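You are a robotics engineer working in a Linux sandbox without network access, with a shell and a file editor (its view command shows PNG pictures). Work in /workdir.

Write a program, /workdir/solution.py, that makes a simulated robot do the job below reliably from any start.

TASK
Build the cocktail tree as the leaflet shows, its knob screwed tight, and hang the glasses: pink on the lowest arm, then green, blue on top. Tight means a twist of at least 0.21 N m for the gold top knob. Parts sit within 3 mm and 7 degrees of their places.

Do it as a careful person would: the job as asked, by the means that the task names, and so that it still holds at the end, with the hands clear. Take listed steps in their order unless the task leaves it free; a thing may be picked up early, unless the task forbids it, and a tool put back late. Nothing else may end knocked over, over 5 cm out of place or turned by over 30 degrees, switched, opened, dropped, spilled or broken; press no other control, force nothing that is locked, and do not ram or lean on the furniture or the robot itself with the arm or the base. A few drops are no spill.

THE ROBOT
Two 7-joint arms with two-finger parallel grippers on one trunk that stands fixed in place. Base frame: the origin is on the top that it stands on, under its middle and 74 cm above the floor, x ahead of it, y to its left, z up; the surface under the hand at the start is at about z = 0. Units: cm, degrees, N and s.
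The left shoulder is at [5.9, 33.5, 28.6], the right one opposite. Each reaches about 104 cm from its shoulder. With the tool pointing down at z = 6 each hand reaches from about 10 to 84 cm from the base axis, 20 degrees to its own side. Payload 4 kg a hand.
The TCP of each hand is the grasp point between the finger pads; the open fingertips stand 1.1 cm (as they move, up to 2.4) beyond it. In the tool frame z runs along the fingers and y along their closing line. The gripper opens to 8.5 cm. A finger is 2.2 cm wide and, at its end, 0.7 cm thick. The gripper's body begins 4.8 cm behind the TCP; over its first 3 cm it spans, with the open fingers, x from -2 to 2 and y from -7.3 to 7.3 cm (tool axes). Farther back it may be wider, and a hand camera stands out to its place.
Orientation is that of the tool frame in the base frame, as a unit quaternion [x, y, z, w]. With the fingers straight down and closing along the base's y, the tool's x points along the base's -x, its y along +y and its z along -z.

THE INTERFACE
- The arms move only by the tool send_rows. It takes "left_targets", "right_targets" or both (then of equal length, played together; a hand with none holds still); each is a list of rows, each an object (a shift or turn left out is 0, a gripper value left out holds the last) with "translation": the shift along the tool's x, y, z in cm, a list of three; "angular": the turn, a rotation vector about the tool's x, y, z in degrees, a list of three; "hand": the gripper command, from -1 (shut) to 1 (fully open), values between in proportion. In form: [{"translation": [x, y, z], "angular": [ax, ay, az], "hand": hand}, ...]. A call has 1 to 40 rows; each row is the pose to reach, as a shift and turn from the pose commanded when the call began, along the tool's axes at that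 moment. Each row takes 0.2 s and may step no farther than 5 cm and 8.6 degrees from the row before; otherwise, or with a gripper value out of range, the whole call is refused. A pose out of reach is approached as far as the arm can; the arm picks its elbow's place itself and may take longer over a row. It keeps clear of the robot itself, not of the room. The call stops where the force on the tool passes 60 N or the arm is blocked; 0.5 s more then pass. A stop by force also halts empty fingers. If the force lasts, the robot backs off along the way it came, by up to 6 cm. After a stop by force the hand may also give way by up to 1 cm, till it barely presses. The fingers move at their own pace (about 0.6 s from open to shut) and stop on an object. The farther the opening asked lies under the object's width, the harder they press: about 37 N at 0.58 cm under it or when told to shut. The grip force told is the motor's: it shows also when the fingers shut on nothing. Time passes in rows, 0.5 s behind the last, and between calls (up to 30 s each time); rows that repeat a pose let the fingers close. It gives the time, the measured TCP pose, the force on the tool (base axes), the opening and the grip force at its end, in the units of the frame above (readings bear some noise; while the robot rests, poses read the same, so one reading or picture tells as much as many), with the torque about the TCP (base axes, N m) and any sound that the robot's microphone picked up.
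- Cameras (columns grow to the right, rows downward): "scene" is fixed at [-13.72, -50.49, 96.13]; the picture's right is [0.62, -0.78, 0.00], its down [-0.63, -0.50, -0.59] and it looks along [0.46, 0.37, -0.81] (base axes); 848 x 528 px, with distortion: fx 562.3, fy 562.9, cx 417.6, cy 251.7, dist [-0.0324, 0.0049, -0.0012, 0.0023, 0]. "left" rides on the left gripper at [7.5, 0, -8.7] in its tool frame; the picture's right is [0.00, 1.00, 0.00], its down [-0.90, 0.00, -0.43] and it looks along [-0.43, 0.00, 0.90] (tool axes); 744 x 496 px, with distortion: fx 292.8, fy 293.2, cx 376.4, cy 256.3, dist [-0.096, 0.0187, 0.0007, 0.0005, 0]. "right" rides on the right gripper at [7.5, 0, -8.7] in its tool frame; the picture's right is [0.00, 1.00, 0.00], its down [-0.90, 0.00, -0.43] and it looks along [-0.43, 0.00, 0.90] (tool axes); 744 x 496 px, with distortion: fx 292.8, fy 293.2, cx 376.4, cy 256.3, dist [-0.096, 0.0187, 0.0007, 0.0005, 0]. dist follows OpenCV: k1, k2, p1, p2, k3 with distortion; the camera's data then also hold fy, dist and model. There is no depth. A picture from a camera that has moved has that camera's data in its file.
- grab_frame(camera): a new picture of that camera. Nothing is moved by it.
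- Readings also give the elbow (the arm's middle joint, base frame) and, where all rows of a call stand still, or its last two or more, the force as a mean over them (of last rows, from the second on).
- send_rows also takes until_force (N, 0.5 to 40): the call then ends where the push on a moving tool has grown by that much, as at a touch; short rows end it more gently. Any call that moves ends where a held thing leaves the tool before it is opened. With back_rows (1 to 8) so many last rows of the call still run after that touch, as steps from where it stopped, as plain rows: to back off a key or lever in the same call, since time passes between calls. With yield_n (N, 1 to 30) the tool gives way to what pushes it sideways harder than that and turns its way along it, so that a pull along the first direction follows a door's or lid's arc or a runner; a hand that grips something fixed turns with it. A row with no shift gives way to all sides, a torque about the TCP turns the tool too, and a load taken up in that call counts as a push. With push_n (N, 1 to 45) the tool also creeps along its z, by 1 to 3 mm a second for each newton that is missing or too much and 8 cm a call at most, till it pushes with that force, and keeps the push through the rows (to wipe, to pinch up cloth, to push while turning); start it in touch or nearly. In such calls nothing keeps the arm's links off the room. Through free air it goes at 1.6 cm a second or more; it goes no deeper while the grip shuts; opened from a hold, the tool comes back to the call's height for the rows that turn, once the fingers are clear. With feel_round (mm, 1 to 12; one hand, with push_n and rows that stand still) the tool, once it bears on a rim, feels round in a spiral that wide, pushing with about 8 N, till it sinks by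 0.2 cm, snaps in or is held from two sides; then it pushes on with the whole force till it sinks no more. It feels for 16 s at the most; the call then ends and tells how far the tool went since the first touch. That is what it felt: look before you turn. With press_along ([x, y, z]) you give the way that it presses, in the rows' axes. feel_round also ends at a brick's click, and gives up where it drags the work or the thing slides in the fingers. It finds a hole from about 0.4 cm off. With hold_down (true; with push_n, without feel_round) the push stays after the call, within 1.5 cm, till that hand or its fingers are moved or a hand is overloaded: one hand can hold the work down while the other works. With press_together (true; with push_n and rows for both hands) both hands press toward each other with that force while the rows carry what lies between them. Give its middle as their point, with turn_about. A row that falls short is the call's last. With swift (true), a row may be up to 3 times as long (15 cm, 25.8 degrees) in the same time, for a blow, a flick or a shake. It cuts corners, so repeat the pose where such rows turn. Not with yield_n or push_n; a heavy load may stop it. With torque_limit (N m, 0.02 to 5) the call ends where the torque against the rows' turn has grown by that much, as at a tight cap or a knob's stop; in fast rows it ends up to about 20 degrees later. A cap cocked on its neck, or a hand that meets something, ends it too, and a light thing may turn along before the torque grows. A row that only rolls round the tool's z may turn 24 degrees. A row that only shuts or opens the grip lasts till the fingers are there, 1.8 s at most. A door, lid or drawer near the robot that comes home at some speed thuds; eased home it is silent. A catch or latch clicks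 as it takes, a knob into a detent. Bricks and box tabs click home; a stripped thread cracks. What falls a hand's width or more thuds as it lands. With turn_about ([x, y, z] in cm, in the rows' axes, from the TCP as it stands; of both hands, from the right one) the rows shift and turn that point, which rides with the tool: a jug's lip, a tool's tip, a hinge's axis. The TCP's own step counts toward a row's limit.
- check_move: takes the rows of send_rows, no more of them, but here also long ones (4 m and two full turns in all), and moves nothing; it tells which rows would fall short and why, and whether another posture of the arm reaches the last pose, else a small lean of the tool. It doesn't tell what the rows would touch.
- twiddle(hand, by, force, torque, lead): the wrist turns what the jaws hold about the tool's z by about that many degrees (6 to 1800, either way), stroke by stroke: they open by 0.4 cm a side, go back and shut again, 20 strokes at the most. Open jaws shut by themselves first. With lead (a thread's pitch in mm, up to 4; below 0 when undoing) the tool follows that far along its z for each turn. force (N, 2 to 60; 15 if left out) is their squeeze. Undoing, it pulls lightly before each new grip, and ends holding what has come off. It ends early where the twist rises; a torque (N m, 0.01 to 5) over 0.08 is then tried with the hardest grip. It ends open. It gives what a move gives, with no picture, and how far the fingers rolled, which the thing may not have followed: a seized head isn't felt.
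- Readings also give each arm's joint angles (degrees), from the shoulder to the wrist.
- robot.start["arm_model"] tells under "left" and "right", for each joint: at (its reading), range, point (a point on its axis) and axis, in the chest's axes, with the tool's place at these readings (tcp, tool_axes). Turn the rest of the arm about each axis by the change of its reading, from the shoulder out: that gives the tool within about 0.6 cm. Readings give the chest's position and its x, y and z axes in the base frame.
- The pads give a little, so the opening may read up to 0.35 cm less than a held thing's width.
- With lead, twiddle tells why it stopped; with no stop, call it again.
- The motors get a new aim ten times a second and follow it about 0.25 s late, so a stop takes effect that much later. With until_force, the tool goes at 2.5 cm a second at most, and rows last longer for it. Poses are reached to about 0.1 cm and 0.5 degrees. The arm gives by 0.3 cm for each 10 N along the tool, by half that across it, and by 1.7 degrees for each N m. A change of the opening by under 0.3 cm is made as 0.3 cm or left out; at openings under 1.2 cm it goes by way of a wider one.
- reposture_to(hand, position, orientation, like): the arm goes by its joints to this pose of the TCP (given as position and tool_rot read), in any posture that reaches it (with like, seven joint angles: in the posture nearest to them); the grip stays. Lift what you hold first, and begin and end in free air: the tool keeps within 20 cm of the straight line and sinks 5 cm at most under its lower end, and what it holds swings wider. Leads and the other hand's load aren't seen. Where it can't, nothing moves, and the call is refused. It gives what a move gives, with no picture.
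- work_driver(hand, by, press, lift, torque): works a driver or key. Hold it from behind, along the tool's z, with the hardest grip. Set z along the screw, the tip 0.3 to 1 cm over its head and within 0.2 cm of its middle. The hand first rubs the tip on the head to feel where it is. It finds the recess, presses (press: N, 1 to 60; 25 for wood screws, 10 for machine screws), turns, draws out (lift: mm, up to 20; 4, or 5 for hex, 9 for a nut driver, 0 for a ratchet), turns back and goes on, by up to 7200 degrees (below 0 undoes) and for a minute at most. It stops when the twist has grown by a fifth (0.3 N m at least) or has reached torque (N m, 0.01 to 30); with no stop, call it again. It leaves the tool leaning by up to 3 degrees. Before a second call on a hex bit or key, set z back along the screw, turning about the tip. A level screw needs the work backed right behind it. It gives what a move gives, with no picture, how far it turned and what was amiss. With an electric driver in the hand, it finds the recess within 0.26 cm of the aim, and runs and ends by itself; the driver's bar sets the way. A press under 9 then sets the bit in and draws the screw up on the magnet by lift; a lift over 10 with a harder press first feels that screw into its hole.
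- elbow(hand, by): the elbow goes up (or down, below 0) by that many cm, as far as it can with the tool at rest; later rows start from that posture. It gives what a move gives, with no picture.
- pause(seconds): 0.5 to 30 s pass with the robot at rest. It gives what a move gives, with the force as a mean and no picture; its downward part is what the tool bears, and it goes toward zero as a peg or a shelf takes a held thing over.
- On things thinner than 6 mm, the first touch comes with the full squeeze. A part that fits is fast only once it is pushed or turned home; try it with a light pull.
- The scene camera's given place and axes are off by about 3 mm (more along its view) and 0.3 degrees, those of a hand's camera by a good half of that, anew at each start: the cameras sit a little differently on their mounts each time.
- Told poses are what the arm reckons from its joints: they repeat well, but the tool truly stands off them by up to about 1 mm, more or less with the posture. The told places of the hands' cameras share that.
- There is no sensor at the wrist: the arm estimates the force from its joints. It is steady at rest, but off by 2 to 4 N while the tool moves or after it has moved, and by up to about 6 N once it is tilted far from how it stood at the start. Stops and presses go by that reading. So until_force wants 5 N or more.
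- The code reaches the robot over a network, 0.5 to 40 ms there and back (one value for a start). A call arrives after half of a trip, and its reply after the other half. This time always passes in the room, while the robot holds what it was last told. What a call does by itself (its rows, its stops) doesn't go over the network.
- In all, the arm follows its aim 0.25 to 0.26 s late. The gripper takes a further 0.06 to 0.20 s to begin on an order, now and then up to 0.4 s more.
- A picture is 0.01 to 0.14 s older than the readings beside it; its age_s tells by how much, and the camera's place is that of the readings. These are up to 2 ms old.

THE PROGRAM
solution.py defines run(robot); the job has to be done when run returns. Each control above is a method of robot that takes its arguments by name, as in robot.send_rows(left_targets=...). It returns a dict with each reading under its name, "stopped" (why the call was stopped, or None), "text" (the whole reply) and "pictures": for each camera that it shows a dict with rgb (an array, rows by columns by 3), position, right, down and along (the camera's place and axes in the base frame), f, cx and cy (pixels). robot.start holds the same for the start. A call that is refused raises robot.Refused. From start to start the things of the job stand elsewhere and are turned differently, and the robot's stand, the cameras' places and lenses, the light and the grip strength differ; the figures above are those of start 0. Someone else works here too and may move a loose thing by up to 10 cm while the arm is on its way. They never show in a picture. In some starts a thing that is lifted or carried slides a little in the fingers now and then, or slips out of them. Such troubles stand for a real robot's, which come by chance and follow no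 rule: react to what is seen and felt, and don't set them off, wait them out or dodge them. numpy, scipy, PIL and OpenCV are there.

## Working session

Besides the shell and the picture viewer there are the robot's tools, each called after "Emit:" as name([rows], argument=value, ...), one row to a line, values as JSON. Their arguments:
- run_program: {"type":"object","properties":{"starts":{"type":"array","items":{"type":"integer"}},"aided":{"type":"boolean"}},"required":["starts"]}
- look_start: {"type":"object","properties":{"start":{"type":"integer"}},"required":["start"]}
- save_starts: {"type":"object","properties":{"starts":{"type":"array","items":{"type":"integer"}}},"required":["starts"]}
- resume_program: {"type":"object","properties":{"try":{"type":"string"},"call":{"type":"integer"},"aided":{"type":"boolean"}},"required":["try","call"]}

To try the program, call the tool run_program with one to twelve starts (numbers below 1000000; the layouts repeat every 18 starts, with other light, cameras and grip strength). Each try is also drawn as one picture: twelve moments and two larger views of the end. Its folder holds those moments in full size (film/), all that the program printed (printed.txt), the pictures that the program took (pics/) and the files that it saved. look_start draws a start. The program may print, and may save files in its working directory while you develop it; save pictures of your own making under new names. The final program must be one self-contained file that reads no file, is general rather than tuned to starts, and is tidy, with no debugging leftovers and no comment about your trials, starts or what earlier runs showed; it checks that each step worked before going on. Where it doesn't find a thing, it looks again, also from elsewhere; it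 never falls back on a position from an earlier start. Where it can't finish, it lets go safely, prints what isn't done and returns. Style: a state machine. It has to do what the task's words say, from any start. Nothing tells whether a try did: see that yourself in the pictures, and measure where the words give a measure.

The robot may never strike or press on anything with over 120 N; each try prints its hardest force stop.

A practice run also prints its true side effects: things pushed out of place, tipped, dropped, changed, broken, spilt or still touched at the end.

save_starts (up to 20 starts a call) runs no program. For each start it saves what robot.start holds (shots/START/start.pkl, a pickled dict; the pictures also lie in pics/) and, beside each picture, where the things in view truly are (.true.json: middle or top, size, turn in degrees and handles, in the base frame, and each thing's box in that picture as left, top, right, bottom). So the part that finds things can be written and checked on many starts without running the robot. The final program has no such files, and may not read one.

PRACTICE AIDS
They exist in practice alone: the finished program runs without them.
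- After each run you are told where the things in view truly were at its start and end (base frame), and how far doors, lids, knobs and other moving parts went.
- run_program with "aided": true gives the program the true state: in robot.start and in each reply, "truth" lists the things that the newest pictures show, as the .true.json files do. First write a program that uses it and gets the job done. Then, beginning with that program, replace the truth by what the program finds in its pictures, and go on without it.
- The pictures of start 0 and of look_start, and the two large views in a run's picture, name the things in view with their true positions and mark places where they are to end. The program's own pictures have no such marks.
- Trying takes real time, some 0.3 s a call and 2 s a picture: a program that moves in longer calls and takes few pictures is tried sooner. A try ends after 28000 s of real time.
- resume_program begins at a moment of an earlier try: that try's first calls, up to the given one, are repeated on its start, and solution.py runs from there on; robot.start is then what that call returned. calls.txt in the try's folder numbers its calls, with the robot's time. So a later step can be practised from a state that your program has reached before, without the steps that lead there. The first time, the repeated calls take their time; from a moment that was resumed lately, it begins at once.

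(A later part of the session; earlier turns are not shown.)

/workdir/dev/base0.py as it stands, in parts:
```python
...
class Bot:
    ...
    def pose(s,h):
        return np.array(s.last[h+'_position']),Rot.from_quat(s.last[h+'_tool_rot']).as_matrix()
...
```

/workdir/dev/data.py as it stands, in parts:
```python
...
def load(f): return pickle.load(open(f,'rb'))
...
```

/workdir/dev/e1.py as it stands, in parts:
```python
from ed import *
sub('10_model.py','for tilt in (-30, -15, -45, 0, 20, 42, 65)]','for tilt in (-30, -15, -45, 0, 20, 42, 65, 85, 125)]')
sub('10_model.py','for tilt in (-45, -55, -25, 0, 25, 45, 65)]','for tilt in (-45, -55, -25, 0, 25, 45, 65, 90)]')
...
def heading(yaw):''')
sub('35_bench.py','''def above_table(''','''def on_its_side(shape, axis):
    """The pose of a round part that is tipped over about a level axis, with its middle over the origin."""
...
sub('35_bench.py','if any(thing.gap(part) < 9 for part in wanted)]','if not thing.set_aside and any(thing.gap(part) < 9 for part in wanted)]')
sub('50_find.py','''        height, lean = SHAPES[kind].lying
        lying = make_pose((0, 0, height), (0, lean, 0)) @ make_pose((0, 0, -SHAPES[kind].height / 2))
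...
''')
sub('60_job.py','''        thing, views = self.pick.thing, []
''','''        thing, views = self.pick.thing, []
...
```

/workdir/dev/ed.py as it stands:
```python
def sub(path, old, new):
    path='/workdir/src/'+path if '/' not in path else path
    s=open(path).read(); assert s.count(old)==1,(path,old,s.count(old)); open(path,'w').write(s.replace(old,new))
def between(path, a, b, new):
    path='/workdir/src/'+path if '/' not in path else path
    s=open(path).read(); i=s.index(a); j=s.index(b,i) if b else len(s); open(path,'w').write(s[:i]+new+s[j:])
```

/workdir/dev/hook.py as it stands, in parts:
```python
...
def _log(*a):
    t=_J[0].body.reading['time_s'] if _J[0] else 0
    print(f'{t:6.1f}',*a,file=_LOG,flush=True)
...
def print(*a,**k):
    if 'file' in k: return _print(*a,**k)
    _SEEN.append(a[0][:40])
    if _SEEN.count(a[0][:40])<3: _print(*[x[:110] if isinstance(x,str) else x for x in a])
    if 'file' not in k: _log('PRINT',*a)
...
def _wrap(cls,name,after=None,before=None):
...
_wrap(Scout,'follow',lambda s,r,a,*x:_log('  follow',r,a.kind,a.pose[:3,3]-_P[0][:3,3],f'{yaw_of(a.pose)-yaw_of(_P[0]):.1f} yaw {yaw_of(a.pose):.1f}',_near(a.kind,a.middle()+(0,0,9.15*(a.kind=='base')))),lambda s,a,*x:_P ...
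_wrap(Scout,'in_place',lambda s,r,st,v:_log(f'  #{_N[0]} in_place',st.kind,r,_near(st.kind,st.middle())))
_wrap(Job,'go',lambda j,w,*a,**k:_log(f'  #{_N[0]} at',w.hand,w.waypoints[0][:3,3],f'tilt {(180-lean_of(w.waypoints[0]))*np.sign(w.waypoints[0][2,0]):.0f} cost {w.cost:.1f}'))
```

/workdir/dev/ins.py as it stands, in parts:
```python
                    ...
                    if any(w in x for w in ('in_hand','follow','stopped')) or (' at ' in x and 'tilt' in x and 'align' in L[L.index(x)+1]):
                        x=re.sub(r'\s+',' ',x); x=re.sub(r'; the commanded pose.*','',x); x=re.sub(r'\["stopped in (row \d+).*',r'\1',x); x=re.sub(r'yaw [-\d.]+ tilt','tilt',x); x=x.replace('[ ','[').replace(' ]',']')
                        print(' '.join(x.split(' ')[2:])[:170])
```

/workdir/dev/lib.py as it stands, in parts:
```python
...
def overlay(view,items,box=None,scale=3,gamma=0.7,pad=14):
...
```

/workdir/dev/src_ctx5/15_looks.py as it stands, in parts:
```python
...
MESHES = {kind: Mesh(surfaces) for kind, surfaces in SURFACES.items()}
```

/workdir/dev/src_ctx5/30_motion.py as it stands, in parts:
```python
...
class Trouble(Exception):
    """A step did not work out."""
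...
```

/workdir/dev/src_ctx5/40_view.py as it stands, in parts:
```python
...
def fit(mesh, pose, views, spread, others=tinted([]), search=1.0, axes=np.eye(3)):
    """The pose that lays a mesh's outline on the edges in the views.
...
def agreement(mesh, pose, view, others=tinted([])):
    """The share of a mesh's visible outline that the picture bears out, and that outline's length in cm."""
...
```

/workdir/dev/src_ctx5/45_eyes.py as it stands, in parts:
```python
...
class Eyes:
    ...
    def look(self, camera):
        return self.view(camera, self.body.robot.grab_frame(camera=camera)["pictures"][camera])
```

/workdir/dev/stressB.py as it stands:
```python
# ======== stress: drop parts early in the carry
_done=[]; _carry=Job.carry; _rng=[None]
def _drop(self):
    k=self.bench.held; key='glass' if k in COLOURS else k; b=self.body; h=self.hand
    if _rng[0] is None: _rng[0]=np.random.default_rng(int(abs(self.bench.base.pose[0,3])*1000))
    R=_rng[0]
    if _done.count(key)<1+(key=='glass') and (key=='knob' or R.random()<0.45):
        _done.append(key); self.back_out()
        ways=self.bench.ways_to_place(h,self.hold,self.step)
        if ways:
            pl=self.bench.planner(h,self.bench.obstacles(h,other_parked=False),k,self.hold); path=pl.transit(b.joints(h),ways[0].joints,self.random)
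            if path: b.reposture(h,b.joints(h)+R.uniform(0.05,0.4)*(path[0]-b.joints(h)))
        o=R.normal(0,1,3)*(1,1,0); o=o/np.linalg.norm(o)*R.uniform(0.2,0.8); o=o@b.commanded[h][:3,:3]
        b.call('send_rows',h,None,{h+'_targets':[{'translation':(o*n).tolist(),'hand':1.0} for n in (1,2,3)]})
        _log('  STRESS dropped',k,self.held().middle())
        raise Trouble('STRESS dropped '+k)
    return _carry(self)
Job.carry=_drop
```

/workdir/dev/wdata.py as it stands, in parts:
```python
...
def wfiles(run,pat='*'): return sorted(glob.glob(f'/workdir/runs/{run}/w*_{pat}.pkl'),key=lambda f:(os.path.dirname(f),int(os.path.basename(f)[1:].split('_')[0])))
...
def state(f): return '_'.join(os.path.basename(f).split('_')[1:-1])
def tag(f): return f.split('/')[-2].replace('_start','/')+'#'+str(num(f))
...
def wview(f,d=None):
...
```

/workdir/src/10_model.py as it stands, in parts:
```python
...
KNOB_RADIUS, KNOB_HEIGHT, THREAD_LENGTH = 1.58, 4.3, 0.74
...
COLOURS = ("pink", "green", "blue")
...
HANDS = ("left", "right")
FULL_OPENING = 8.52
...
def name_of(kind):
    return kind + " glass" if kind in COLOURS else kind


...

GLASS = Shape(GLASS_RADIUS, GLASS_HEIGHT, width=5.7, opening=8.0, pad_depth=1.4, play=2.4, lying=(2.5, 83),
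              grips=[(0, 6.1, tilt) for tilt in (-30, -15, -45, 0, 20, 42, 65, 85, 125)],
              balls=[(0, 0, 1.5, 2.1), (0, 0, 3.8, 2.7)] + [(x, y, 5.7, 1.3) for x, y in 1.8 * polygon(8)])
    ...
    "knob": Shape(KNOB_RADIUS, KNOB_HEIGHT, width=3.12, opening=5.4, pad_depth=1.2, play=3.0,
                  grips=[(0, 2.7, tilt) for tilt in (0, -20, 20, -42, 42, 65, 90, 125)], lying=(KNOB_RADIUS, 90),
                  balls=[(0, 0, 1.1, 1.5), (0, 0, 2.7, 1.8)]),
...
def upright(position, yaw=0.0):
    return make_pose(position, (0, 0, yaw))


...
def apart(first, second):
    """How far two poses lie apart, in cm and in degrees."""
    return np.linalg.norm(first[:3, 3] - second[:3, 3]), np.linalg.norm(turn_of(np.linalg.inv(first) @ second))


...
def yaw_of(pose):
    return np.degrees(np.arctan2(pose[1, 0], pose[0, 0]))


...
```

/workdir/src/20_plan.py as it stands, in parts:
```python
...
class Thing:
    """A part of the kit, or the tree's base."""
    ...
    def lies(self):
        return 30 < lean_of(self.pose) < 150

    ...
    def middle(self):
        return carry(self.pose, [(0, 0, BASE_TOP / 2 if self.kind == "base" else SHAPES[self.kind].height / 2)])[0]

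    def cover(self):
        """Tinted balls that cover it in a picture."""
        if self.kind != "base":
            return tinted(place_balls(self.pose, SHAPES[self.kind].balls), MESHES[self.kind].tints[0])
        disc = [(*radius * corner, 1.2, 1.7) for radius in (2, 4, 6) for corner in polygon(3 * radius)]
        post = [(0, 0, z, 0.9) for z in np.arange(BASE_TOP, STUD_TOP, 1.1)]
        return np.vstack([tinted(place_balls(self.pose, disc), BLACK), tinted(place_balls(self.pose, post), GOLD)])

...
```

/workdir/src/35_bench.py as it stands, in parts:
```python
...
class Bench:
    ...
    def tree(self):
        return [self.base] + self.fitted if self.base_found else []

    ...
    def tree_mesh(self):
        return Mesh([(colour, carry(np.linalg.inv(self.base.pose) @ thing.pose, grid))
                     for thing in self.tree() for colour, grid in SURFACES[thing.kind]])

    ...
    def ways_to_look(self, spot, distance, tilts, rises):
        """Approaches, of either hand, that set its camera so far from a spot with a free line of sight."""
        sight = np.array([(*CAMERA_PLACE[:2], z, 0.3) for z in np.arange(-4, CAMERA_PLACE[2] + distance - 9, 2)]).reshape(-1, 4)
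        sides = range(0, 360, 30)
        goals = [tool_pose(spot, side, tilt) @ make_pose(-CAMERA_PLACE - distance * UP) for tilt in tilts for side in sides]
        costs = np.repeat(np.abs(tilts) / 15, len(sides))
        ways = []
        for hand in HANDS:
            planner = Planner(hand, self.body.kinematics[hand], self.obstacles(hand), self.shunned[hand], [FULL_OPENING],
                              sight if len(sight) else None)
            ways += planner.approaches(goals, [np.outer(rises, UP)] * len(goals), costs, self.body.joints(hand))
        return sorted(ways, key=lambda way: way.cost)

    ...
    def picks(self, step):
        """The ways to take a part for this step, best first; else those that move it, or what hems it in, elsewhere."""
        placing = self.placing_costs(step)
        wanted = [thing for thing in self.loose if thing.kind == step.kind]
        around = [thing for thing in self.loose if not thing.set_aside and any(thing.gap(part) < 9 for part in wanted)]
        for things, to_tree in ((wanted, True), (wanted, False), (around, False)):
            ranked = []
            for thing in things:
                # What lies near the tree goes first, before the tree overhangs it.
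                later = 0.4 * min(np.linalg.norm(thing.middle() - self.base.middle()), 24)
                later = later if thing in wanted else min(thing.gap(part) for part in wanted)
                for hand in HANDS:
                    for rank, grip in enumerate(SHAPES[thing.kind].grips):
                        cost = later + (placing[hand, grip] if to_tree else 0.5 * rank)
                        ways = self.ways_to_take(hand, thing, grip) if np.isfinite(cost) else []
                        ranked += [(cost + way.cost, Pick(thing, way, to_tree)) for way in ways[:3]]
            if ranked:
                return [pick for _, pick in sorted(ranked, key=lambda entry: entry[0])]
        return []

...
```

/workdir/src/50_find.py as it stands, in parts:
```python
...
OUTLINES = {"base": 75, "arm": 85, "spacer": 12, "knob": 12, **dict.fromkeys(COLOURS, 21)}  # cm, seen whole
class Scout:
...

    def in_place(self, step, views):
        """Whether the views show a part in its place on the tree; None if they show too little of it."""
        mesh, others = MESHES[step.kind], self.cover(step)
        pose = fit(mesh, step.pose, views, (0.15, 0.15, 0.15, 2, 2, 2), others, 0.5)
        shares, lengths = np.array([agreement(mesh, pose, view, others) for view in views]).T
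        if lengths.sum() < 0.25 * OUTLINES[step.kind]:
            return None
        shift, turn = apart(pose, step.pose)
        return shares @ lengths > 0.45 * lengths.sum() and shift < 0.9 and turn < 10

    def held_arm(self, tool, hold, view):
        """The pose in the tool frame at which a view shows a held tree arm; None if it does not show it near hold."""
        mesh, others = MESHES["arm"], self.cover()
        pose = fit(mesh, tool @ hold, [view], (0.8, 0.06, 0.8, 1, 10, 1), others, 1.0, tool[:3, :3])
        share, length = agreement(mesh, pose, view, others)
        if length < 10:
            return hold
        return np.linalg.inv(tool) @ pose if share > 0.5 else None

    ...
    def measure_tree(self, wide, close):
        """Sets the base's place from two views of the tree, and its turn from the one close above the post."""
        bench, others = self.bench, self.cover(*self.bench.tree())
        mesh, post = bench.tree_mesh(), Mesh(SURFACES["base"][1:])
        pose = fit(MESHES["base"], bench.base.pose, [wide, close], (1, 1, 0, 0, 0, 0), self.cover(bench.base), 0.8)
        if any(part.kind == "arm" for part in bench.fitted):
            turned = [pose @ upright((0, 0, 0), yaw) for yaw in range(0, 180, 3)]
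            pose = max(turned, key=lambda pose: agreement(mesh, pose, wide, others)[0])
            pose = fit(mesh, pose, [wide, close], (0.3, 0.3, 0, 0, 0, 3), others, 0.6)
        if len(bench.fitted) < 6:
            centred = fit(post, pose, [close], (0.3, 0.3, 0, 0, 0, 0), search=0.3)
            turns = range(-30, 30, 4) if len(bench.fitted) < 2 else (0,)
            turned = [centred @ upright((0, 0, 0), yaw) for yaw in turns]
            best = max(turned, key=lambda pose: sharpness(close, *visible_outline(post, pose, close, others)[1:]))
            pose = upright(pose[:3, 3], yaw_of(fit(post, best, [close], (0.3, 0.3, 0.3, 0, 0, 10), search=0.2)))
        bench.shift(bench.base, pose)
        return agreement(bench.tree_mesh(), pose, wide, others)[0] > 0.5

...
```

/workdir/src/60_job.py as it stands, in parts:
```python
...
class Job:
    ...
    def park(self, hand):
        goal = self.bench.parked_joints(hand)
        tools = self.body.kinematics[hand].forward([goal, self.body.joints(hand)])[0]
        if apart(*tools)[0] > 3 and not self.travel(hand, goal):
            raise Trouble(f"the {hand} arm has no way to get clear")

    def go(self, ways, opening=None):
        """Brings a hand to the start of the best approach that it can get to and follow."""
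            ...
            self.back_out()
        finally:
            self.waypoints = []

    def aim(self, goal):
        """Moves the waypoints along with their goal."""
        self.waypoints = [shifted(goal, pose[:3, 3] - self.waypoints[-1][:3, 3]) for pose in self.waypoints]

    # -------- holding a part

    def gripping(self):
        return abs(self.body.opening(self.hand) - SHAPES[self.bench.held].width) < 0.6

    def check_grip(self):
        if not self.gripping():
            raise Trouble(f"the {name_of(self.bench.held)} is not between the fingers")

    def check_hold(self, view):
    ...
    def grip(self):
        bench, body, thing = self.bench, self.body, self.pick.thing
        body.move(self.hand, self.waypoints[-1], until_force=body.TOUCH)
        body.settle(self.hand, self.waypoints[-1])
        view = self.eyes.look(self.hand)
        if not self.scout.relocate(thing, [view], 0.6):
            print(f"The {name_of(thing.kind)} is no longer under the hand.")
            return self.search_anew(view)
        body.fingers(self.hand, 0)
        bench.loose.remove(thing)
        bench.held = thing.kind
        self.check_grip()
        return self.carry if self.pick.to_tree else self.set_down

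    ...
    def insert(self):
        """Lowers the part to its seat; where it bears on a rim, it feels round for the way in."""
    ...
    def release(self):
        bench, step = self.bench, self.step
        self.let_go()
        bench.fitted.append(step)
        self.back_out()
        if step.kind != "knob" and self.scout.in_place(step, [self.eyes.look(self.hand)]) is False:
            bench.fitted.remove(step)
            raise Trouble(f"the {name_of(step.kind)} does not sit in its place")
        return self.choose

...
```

```bash
cd /workdir; n=$(grep -n "dropped blue" runs/022_start11/log.txt | head -1| cut -d: -f1); sed -n $((n-2)),\$p runs/022_start11/log.txt | sed "s/; the commanded pose.*//" | cut -c1-220; ls runs/022_start11/film
```

```text
 983.6  #572 send_rows right [ 48.75 -46.74   6.66] left [-0.02  0.01  0.02] F [-1.9, 0.1, -0.3] gap 5.68 
 988.4  #577 send_rows right [ 46.38 -45.42  19.87] left  F [-0.6, -0.8, -1.6] gap 8.51 ['heard: thud']
 988.4   STRESS dropped blue [ 46.71 -45.21  16.55]
 988.4 PRINT Setback: STRESS dropped blue.
 988.4 == recover blue right cpu 97
 989.7  #578 send_rows right [ 46.38 -45.42  19.87] left [0. 0. 0.] F [-0.6, -0.6, -1.4] gap 8.05 
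 989.7 == search blue right cpu 97
 989.7   missing [] hunches [] loose [('blue', array([ 56.7, -38.6,   2.5]), 83)]
 989.7 == measure_tree blue right cpu 99
 993.2  #581 send_rows right [ 46.38 -45.42  19.86] left [ 0.    0.   -0.01] F [-0.5, -0.7, -1.5] gap 8.51 
 998.4   #584 at right [ 28.77 -20.45  35.2 ] tilt 0 cost 1.1
1000.0   tree True [ 35.23 -24.28  -0.  ] 171.9 err [-0.17  0.02  0.05] yaw 50.0 tilt 0
1000.0 == choose blue right cpu 100
1003.5 == approach blue right cpu 100
1005.8  #592 send_rows right [ 28.78 -20.46  35.16] left [ 0.01 -0.01 -0.04] F [0.5, -0.9, 0.3] gap 8.05 
1015.5   #596 at right [ 58.77 -37.36  14.29] tilt 42 cost 1.7
1015.5   #597 relocate True blue [ 53.96 -40.3    2.1 ] moved 0.00 [0.9] [1.] err [ 0.08  0.16 -0.1 ] yaw -93.0 tilt 73
1017.5   #600 relocate True blue [ 54.06 -40.2    2.1 ] moved 0.14 [0.87 0.85] [1.   0.98] err [ 0.19  0.24 -0.1 ] yaw -93.0 tilt 73
1017.5 == grip blue right cpu 101
1019.5  #601 send_rows right [ 58.91 -37.36   3.34] left [-0.03  0.    0.05] F [-0.9, -1.4, -1.9] gap 8.05 
1019.5   #602 relocate True blue [ 54.1  -40.28   2.1 ] moved 0.09 [0.81] [0.82] err [ 0.17  0.28 -0.1 ] yaw -93.0 tilt 73
1021.0  #603 send_rows right [ 58.92 -37.37   3.35] left [-0.02 -0.01  0.06] F [-0.8, -1.5, -1.9] gap 5.73 
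1021.0 == set_down blue right cpu 101
1031.5   #610 at right [16.95  4.62 14.29] tilt 42 cost 6.0
1035.1  #612 send_rows right [16.91  4.64  3.37] left [-0.04  0.02  0.18] F [1.5, 0.6, 3.1] gap 5.59 
1036.6  #613 send_rows right [16.93  4.64  3.15] left [-0.02  0.02 -0.04] F [1.5, 1.5, 0.1] gap 7.96 
1039.3 == choose blue right cpu 101
1039.3 == approach blue right cpu 101
1047.5   #620 at right [16.43  4.92 14.42] tilt -18 cost 2.4
1047.5   #621 relocate True blue [22.27  1.88  2.1 ] moved 0.44 [0.81] [1.] err [ 0.08 -0.08 -0.1 ] yaw 15.0 tilt 73
1049.4   #624 relocate True blue [22.44  1.73  2.1 ] moved 0.23 [0.74 0.69] [1. 1.] err [ 0.27 -0.2  -0.1 ] yaw 15.0 tilt 73
1049.4 == grip blue right cpu 102
1051.4  #625 send_rows right [16.99  4.68  3.46] left [ 0.03 -0.03  0.04] F [0.5, -0.6, 0.6] gap 7.96 
1051.4   #626 relocate True blue [22.83  2.13  2.1 ] moved 0.55 [0.68] [0.95] err [ 0.5  -0.13 -0.1 ] yaw 15.0 tilt 73
1052.9  #627 send_rows right [16.99  4.69  3.48] left [ 0.03 -0.02  0.06] F [0.5, -0.6, 0.7] gap 5.57 
1052.9 == carry blue right cpu 103
1064.7   #634 at right [ 30.06 -31.4   32.36] tilt 65 cost 2.7
1064.7 == align blue right cpu 103
1064.7   follow True arm [-0.08  0.1   0.  ] -0.1 yaw 51.5 err [-0.21  0.2   0.  ] yaw -129.0 tilt 0
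1065.6   follow True arm [0.01 0.02 0.  ] 0.2 yaw 51.6 err [-0.2   0.22  0.  ] yaw -129.0 tilt 0
1065.6 == insert blue right cpu 103
1069.0  #638 send_rows right [ 30.   -31.31  25.22] left [ 0.04 -0.02  1.06] F [1.1, -0.5, 0.0] gap 5.57 ['stopped in row 14 (right hand): TOUCH']
1070.0  #639 send_rows right [ 30.01 -31.34  25.2 ] left [ 0.01 -0.03  2.24] F [1.4, -0.6, -0.8] gap 5.57 ['stopped in row 3 (right hand): TOUCH']
1070.0 == release blue right cpu 103
1071.3  #640 send_rows right [ 30.01 -31.33  25.2 ] left [ 0.05 -0.04  0.  ] F [1.2, -0.2, -1.4] gap 8.05 
1073.6   #644 in_place blue False err [-0.47  1.16 -1.3 ] yaw -66.0 tilt 35
1073.6 == choose blue right cpu 103
1073.6 == inspect  right cpu 103
1083.3  #647 send_rows left [47.17 17.86 89.96] left [-0.05  0.   -0.01] F [-5.9, 1.0, 0.6] gap 8.51 
1086.8   #649 at left [ 21.63 -16.43  36.21] tilt 20 cost 6.1
1086.8   #650 in_place pink True err [-0.02  0.43  0.  ] yaw -76.0 tilt 0
1086.8   #650 in_place pink True err [-0.29  0.01  0.  ] yaw 97.0 tilt 0
1086.8   #650 in_place green True err [-0.19  0.01 -0.  ] yaw 19.0 tilt 0
1086.8   #650 in_place green True err [ 0.01 -0.2  -0.  ] yaw 88.0 tilt 0
1086.8   #650 in_place blue True err [-0.22  0.19  0.  ] yaw -119.0 tilt 0
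1086.8   #650 in_place blue False err [-0.47  1.16 -1.3 ] yaw -66.0 tilt 35
1090.4 PRINT The tree is built, its knob is tight and the glasses hang.
00_0s.png
01_55s.png
02_111s.png
03_155s.png
04_216s.png
05_313s.png
06_394s.png
07_646s.png
08_759s.png
09_860s.png
10_990s.png
11_1090s.png
```

```bash
cd /workdir; grep -h "in_place" runs/0{19,20,21,22}*/log.txt | awk '{print $4,$5}' | sed 's/pink\|green\|blue/glass/' | sort | uniq -c; grep "in_place .* False" runs/0{19,20,21,22}*/log.txt | cut -c1-150; echo; grep -h "relocate" runs/0{14,21,22}*/log.txt | grep -v "tilt 0" | awk '{print $5,$NF}' | sort | uniq -c; grep "tree False" runs/0{19,20,21,22}*/log.txt | cut -c1-150
```

```text
     65 arm True
      3 glass False
    204 glass True
     48 spacer None
     17 spacer True
runs/022_start11/log.txt:1073.6   #644 in_place blue False err [-0.47  1.16 -1.3 ] yaw -66.0 tilt 35
runs/022_start11/log.txt:1086.8   #650 in_place blue False err [-0.47  1.16 -1.3 ] yaw -66.0 tilt 35
runs/022_start7/log.txt:1163.4   #695 in_place pink False err [-0.06  0.06 -0.  ] yaw 117.0 tilt 0

      6 blue 73
     15 green 73
      3 green 74
      9 knob 180
      9 knob 80
     20 knob 90
     15 pink 73
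      3 spacer 180
     27 spacer 90
runs/022_start1/log.txt: 499.7   tree False [26.3  45.45 -0.  ] 163.2 err [-0.2  -0.05  0.05] yaw -85.0 tilt 0
runs/022_start1/log.txt: 611.3   tree False [26.41 45.59 -0.  ] -38.6 err [-0.09  0.09  0.05] yaw -85.0 tilt 0
runs/022_start1/log.txt: 785.5   tree False [26.37 45.45  0.  ] -10.6 err [-0.13 -0.05  0.05] yaw -85.0 tilt 0
runs/022_start1/log.txt: 855.6   tree False [26.45 45.54 -0.  ] 140.7 err [-0.05  0.04  0.05] yaw -85.0 tilt 0
runs/022_start5/log.txt: 706.9   tree False [29.54 31.79  0.  ] -1.2 err [-0.06 -0.01  0.05] yaw -14.0 tilt 0grep: runs/020*/log.txt: No such file or directory
grep: runs/020*/log.txt: No such file or directory
grep: runs/020*/log.txt: No such file or directory
```

```bash
cd /workdir; n=$(grep -n "no spacer is in" runs/022_start5/log.txt | head -1| cut -d: -f1); sed -n $((n-75)),$((n+40))p runs/022_start5/log.txt | sed "s/; the commanded pose.*//" | grep -v "send_rows\|== search" | cut -c1-200
```

```text
 494.0   #292 at left [25.   52.84 28.9 ] tilt 0 cost 0.8
 494.0   missing ['spacer'] hunches [] loose []
 494.0   lookout [ 30. -30.   2.]
 507.9   #297 at right [ 26.25 -23.5   30.3 ] tilt 0 cost 1.3
 507.9   missing ['spacer'] hunches [] loose []
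 507.9   lookout [22. 82.  2.]
 519.6   #302 at left [25.75 75.5  30.3 ] tilt 0 cost 1.1
 519.6   missing ['spacer'] hunches [] loose []
 519.6   lookout [14. 90.  2.]
 523.2   #305 at left [22.19 75.81 26.09] tilt 20 cost 2.1
 523.2   missing ['spacer'] hunches [] loose []
 523.2   lookout [50. -6.  2.]
 533.0   #310 at right [42.5 -6.  30.3] tilt 0 cost 1.0
 533.0   missing ['spacer'] hunches [] loose []
 533.0   lookout [ 18. -26.   2.]
 541.8   #315 at left [ 21.75 -19.5   30.3 ] tilt 0 cost 1.0
 541.8   missing ['spacer'] hunches [] loose []
 541.8   lookout [30. 30.  2.]
 545.8   #318 at left [31.14 28.02 31.22] tilt -20 cost 2.4
 545.8   missing ['spacer'] hunches [] loose []
 545.8   lookout [58. 18.  2.]
 548.9   #321 at left [51.5  21.75 30.3 ] tilt 0 cost 0.8
 548.9   missing ['spacer'] hunches [] loose []
 548.9   lookout [62. -6.  2.]
 557.4   #326 at right [54.5 -6.  30.3] tilt 0 cost 0.9
 557.4   missing ['spacer'] hunches [] loose []
 557.4   lookout [34. 14.  2.]
 560.9   #329 at right [30.25  7.5  30.3 ] tilt 0 cost 0.8
 560.9   missing ['spacer'] hunches [] loose []
 560.9   lookout [14. 14.  2.]
 563.7   #332 at right [14.   6.5 30.3] tilt 0 cost 0.7
 563.7   missing ['spacer'] hunches [] loose []
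 563.7   lookout [6. 6. 2.]
 567.0   #335 at right [ 9.75 -0.5  30.3 ] tilt 0 cost 1.2
 567.0   missing ['spacer'] hunches [] loose []
 567.0 == choose arm right cpu 103
 567.0 == approach arm right cpu 103
 575.4   posture off [29.5  1.1 27.   1.4  2.3  0.4  0.6]
 584.9   #344 at left [26.11 64.92 13.88] tilt -20 cost 1.9
 584.9   #345 relocate True arm [24.96 60.35  0.  ] moved 0.06 [1.] [0.82] err [-0.14 -0.05  0.  ] yaw 77.0 tilt 0
 586.8   #348 relocate True arm [24.98 60.36  0.  ] moved 0.02 [1.   0.97] [0.82 0.65] err [-0.12 -0.04  0.  ] yaw 77.0 tilt 0
 586.8 == grip arm left cpu 104
 588.8   #350 relocate True arm [25.   60.34  0.  ] moved 0.03 [0.97] [0.54] err [-0.1  -0.06  0.  ] yaw 77.0 tilt 0
 590.4 == carry arm left cpu 104
 597.9   #356 at left [30.78 27.28 28.58] tilt -20 cost 1.5
 597.9 == align arm left cpu 104
 597.9   #357 held_arm [-0.09 -0.03  0.13] [-0.8   0.4   0.27] err [ 0.09  0.04 -0.08] yaw -73.0 tilt 0
 597.9   follow True base [0.09 0.11 0.  ] 0.0 yaw -13.8 err [-0.04  0.12  0.05] yaw -14.0 tilt 0
 598.8   #359 held_arm [ 0.01 -0.02  0.04] [ 0.72  0.41 -0.25] err [ 0.03  0.06 -0.16] yaw -74.0 tilt 1
 598.8   follow True base [0.01 0.   0.  ] 0.0 yaw -13.8 err [-0.04  0.12  0.05] yaw -14.0 tilt 0
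 599.7 == insert arm left cpu 105
 608.7 == release arm left cpu 105
 612.9   #368 in_place arm True err [-0.04  0.12  0.  ] yaw -74.0 tilt 0
 612.9 == choose arm left cpu 105
 612.9 == approach spacer left cpu 105
 612.9 PRINT Setback: no spacer is in sight and within reach.
 612.9 == recover spacer left cpu 105
 612.9   missing ['spacer'] hunches [] loose []
 612.9   lookout [32.83 57.11  2.  ]
 619.6   #374 at left [29.08 50.62 30.3 ] tilt 0 cost 1.0
 619.6   missing ['spacer'] hunches [] loose []
 619.6   lookout [ 30. -30.   2.]
 630.6   #379 at right [ 26.25 -23.5   30.3 ] tilt 0 cost 1.3
 630.6   missing ['spacer'] hunches [] loose []
 630.6   lookout [30. 86.  2.]
 641.1   #384 at left [33.75 79.5  30.3 ] tilt 0 cost 1.1
 641.1   missing ['spacer'] hunches [] loose []
 641.1   lookout [34. 14.  2.]
 652.4   #390 at right [34.   6.5 30.3] tilt 0 cost 1.0
 652.4   missing ['spacer'] hunches [] loose []
 652.4   lookout [30. 30.  2.]
 661.6   #395 at left [32.29 30.   31.22] tilt -20 cost 4.9
 661.6   missing ['spacer'] hunches [] loose []
 661.6   lookout [50. -6.  2.]
 664.9   #398 at left [46.25  0.5  30.3 ] tilt 0 cost 0.9
 664.9   missing ['spacer'] hunches [] loose []
 664.9   lookout [62. 90.  2.]
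 672.7   #402 at left [47.81 81.81 26.09] tilt 20 cost 5.2
 672.7   missing ['spacer'] hunches [] loose []
 672.7   lookout [ 58. -18.   2.]
 683.8   #407 at right [ 51.5  -14.25  30.3 ] tilt 0 cost 1.8
 683.8   missing ['spacer'] hunches [] loose []
 683.8   lookout [18. 90.  2.]
 694.1   #412 at left [26.19 75.81 26.09] tilt 20 cost 2.4
 694.1   missing [] hunches [] loose [('spacer', array([35.1, 23.5,  1.2]), 90)]
```

```bash
cd /workdir/dev; cat > v8.py <<'E'
from wdata import *
print([(t['tilt'],t['centre']) for t in load(wfiles('014_start10')[-1])['truth'] if 'blue' in t['name']])
ims=[]
for run,t in (('022_start1',499.7),('022_start5',706.9)):
    fs=[f for f in wfiles(run,'measure_tree*') if t-4<load(f)['reading']['time_s']<=t+0.1]
    (w,_,_),(c,s,d)=wview(fs[0]),wview(fs[1]); b=s.bench
    y0=yaw_of(b.base.pose); print([tag(f) for f in fs],[x.kind for x in b.fitted],y0)
    for x in b.fitted: x.anchor=b.base
    b.steps=list(b.fitted)
    o=s.cover(*b.tree()); m=b.tree_mesh()
    print('before',agreement(m,b.base.pose,w,o)); ims.append(overlay(w,[(m,b.base.pose)],scale=600))
    print([round(float(agreement(m,b.base.pose@upright((0,0,0),y),w,o)[0]),2) for y in range(0,180,6)])
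    print(s.measure_tree(w,c),yaw_of(b.base.pose),agreement(m,b.base.pose,w,o))
f=[f for f in wfiles('022_start7','inspect*')][-1]; v,s,d=wview(f)
g=min((t for t in s.bench.fitted if t.kind=='pink'),key=lambda t:np.linalg.norm(t.middle()-(14.9,16.7,8.6)))
m=MESHES['pink']; o=s.cover(g); p=fit(m,g.pose,[v],(0.15,0.15,0.15,2,2,2),o,0.5); print(agreement(m,p,v,o),apart(p,g.pose))
ims.append(overlay(v,[(m,p)],scale=600,pad=60))
H=max(i.shape[0] for i in ims); cv2.imwrite('/workdir/pics/a.png',np.hstack([np.pad(i,((0,H-i.shape[0]),(0,4),(0,0))) for i in ims]))
E
python3 v8.py
```

```text
[(0, [14.8, -8.7, 20.0]), (73, [36.2, -11.0, 2.6])]
['022/1#311', '022/1#313'] ['spacer', 'arm', 'spacer', 'arm'] -21.092492347714117
before (np.float32(0.5784466), np.float64(207.3437037882168))
[0.58, 0.27, 0.21, 0.17, 0.2, 0.24, 0.15, 0.17, 0.22, 0.26, 0.24, 0.21, 0.16, 0.14, 0.19, 0.16, 0.14, 0.16, 0.2, 0.26, 0.25, 0.2, 0.16, 0.14, 0.25, 0.18, 0.18, 0.22, 0.31, 0.8]
False 163.23905935240978 (np.float32(0.30726013), np.float64(208.875202467237))
['022/5#419', '022/5#421'] ['spacer', 'arm', 'spacer', 'arm'] -13.828241051437153
before (np.float32(0.962739), np.float64(206.04836428058837))
[0.96, 0.32, 0.21, 0.18, 0.16, 0.25, 0.15, 0.15, 0.17, 0.21, 0.24, 0.22, 0.18, 0.14, 0.14, 0.21, 0.14, 0.13, 0.16, 0.22, 0.27, 0.22, 0.16, 0.14, 0.17, 0.24, 0.16, 0.18, 0.23, 0.39]
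False -1.2383620669167577 (np.float32(0.20836286), np.float64(212.33989576820903))
(np.float32(0.82242596), np.float64(14.468229996762462)) (np.float64(0.9278004544687444), np.float64(7.159394345701796))
```

View /workdir/pics/a.png

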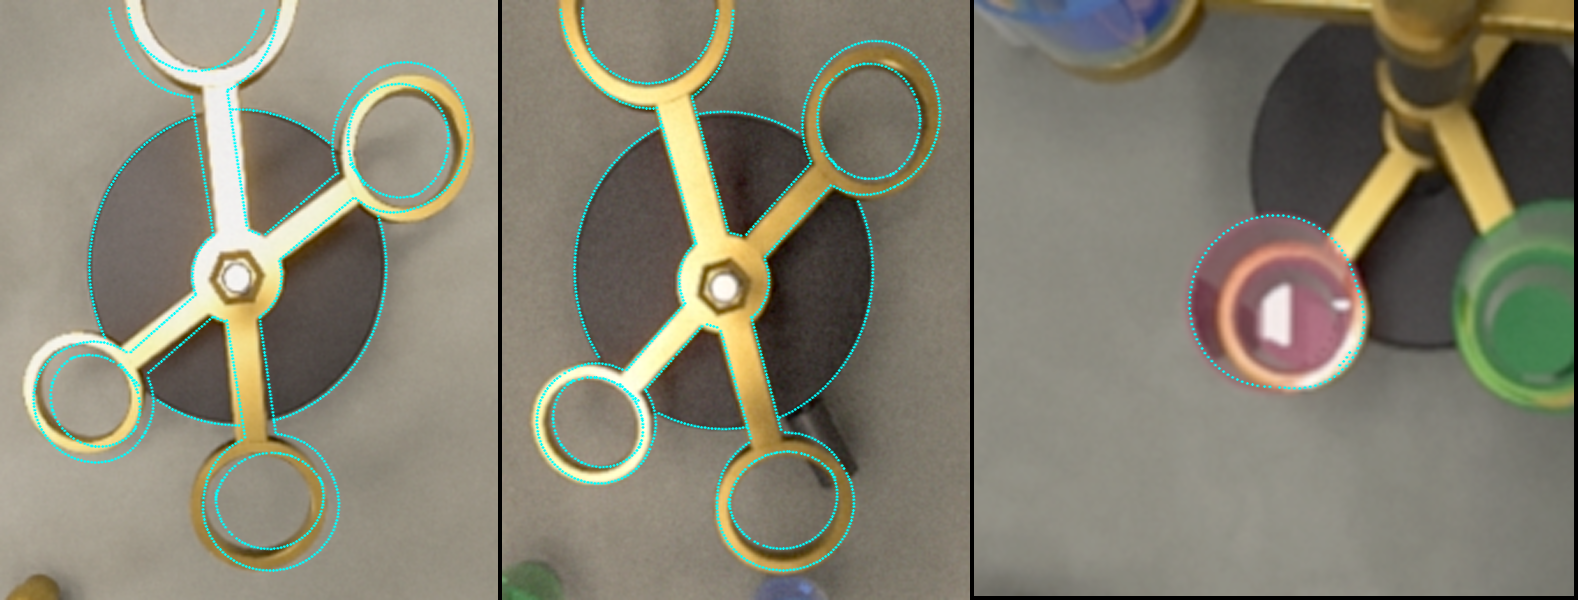

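```bash
cd /workdir/dev; cat > e3.py <<'E'
from ed import *
sub('10_model.py','lying=(2.5, 83)','lying=(2.55, 73)')
sub('10_model.py','42, 65, 85, 125)]','42, 65, 90, 125)]')
sub('10_model.py','lying=(KNOB_RADIUS, 90)','lying=(KNOB_RADIUS, 85)')
sub('35_bench.py','''        for things, to_tree in ((wanted, True), (wanted, False), (around, False)):
''','''        standing = [thing for thing in wanted if not thing.lies()]
        for things, to_tree in ((standing, True), (wanted, False), (around, False)):
''')
sub('35_bench.py','else those that move it, or what hems it in, elsewhere."""','else those that set it, or what hems it in, elsewhere."""')
sub('50_find.py','''        if len(bench.fitted) < 6:
            centred = fit(post, pose, [close], (0.3, 0.3, 0, 0, 0, 0), search=0.3)
            turns = range(-30, 30, 4) if len(bench.fitted) < 2 else (0,)
            turned = [centred @ upright((0, 0, 0), yaw) for yaw in turns]
''','''        else:
            centred = fit(post, pose, [close], (0.3, 0.3, 0, 0, 0, 0), search=0.3)
            turned = [centred @ upright((0, 0, 0), yaw) for yaw in range(-30, 30, 4)]
''')
sub('50_find.py','''two views of the tree, and its turn from the one close above the post."""''','''two views of the tree, and its turn from the arms or else from the post's six sides."""''')
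between('50_find.py','    def in_place(','    def held_arm','''    def amiss(self, step, views):
        """Whether the views show that a part is not in its place on the tree."""
        mesh, others = MESHES[step.kind], self.cover(step)
        seen = Thing(step.kind, fit(mesh, step.pose, views, (0.15, 0.15, 0.15, 2, 2, 2), others, 0.5))
        shares, lengths = np.array([agreement(mesh, seen.pose, view, others) for view in views]).T
        there = np.linalg.norm(seen.middle() - step.middle()) < 0.9 and apart(seen.pose, step.pose)[1] < 12
        return lengths.sum() > 0.25 * OUTLINES[step.kind] and not (there and shares @ lengths > 0.45 * lengths.sum())

''')
sub('60_job.py','''        if step.kind != "knob" and self.scout.in_place(step, [self.eyes.look(self.hand)]) is False:
            bench.fitted.remove(step)
            raise Trouble(f"the {name_of(step.kind)} does not sit in its place")
''','''        if step.kind != "knob":
            self.confirm([step], self.eyes.look(self.hand))
''')
between('60_job.py','''        view = self.eyes.look(self.hand)
        amiss =''','''        for hand in HANDS:
            self.park(hand)
        print("The tree is''','''        self.confirm([part for part in bench.fitted if part.kind in COLOURS], self.eyes.look(self.hand))
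''')
sub('60_job.py','''    # -------- holding a part
''','''    def confirm(self, parts, view):
        """Checks that parts are in their places; one that seems not to be is looked at from elsewhere, too."""
        for part in parts:
            views = [view]
            for tilts in ((0, -20, 20), (-35, 35)):
                ways = self.bench.ways_to_look(part.middle(), 28, tilts, (1,)) if self.scout.amiss(part, views) else []
                if ways:
                    self.go(ways, FULL_OPENING)
                    views = views[1:] + [self.eyes.look(self.hand)] if views[0] is view else views + [self.eyes.look(self.hand)]
            if self.scout.amiss(part, views):
                self.bench.fitted.remove(part)
                raise Trouble(f"the {name_of(part.kind)} does not sit in its place")

    # -------- holding a part
''')
E
python3 e3.py; python3 - <<'E'
import sys; sys.path.insert(0,'/workdir/dev')
from ed import *
between('60_job.py','    def confirm(','    # -------- holding a part','''    def confirm(self, parts, view):
        """Checks that parts are in their places; one that seems not to be is looked at from elsewhere, too."""
        for part in [part for part in parts if self.scout.amiss(part, [view])]:
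            views = []
            for tilts in ((0, -15, 15), (-35, 35)):
                with suppress(Trouble):
                    self.go(self.bench.ways_to_look(part.middle(), 30, tilts, (1,)), FULL_OPENING)
                    views.append(self.eyes.look(self.hand))
            if self.scout.amiss(part, views or [view]):
                self.bench.fitted.remove(part)
                raise Trouble(f"the {name_of(part.kind)} does not sit in its place")

''')
sub('/workdir/dev/hook.py',"""_wrap(Scout,'in_place',lambda s,r,st,v:_log(f'  #{_N[0]} in_place',st.kind,r,""","""_wrap(Scout,'amiss',lambda s,r,st,v:_log(f'  #{_N[0]} amiss',st.kind,r,""")
E
cat > v9.py <<'E'
from wdata import *
R=[]
for f in wfiles('0[12][129]_*','release_*')+wfiles('0[12][129]_*','inspect_*'):
    v,s,d=wview(f)
    P=[t for t in s.bench.fitted if t.kind in COLOURS] if state(f)=='inspect' else s.bench.fitted[-1:]
    for step in P:
        mesh, others = MESHES[step.kind], s.cover(step)
        seen = Thing(step.kind, fit(mesh, step.pose, [v], (0.15, 0.15, 0.15, 2, 2, 2), others, 0.5))
        sh,l=agreement(mesh,seen.pose,v,others)
        if l>0.25*OUTLINES[step.kind]: R.append(('glass' if step.kind in COLOURS else step.kind,tag(f),sh,np.linalg.norm(seen.middle()-step.middle()),apart(seen.pose,step.pose)[1]))
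for k in('arm','spacer','glass'):
    A=[r for r in R if r[0]==k]; print(k,len(A))
    for j,sg in((2,1),(3,-1),(4,-1)): print('  ',[(r[1],round(float(r[j]),2)) for r in sorted(A,key=lambda r:sg*r[j])[:5]])
E
python3 v9.py; sed -i 's/^ims.append(overlay(v.*//' v8.py; python3 v8.py | grep "^True\|^False"
```

```text
arm 65
   [('022/0#330', 0.75), ('019/16#187', 0.76), ('021/0#305', 0.78), ('019/13#192', 0.79), ('019/10#186', 0.86)]
   [('021/0#143', 0.23), ('021/7#90', 0.22), ('019/10#79', 0.21), ('022/7#138', 0.21), ('019/11#140', 0.19)]
   [('019/13#192', 3.71), ('019/10#186', 2.79), ('019/6#234', 2.47), ('021/0#305', 2.23), ('019/16#187', 1.99)]
spacer 17
   [('019/10#161', 0.93), ('019/4#161', 0.95), ('019/11#164', 1.0), ('019/12#271', 1.0), ('019/14#182', 1.0)]
   [('019/10#161', 0.47), ('019/16#162', 0.26), ('019/11#164', 0.24), ('019/12#271', 0.23), ('022/11#237', 0.21)]
   [('019/10#161', 6.16), ('019/16#162', 2.96), ('022/11#237', 2.82), ('019/17#163', 2.71), ('021/0#248', 2.69)]
glass 207
   [('022/11#644', 0.21), ('022/11#650', 0.36), ('019/6#444', 0.66), ('022/7#690', 0.67), ('019/15#369', 0.69)]
   [('022/11#650', 0.84), ('022/7#695', 0.72), ('022/5#915', 0.57), ('022/9#571', 0.55), ('019/8#481', 0.51)]
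   [('022/9#571', 9.26), ('019/3#376', 8.3), ('022/7#695', 7.16), ('022/7#695', 7.04), ('019/4#386', 6.74)]
True 155.39819729137272 (np.float32(0.9622412), np.float64(206.76209591576742))
True -14.19213914883418 (np.float32(0.9729892), np.float64(206.76094971856463))
```

```bash
cd /workdir/dev; python3 - <<'E'
from ed import *
sub('50_find.py','< 0.9 and apart(seen.pose, step.pose)[1] < 12','< 1.1 and apart(seen.pose, step.pose)[1] < 15')
sub('50_find.py','shares @ lengths > 0.45 * lengths.sum())','shares @ lengths > 0.5 * lengths.sum())')
E
cd ..; dev/build.sh dev/hook.py dev/stressB.py
```

```text
2002 solution.py
```

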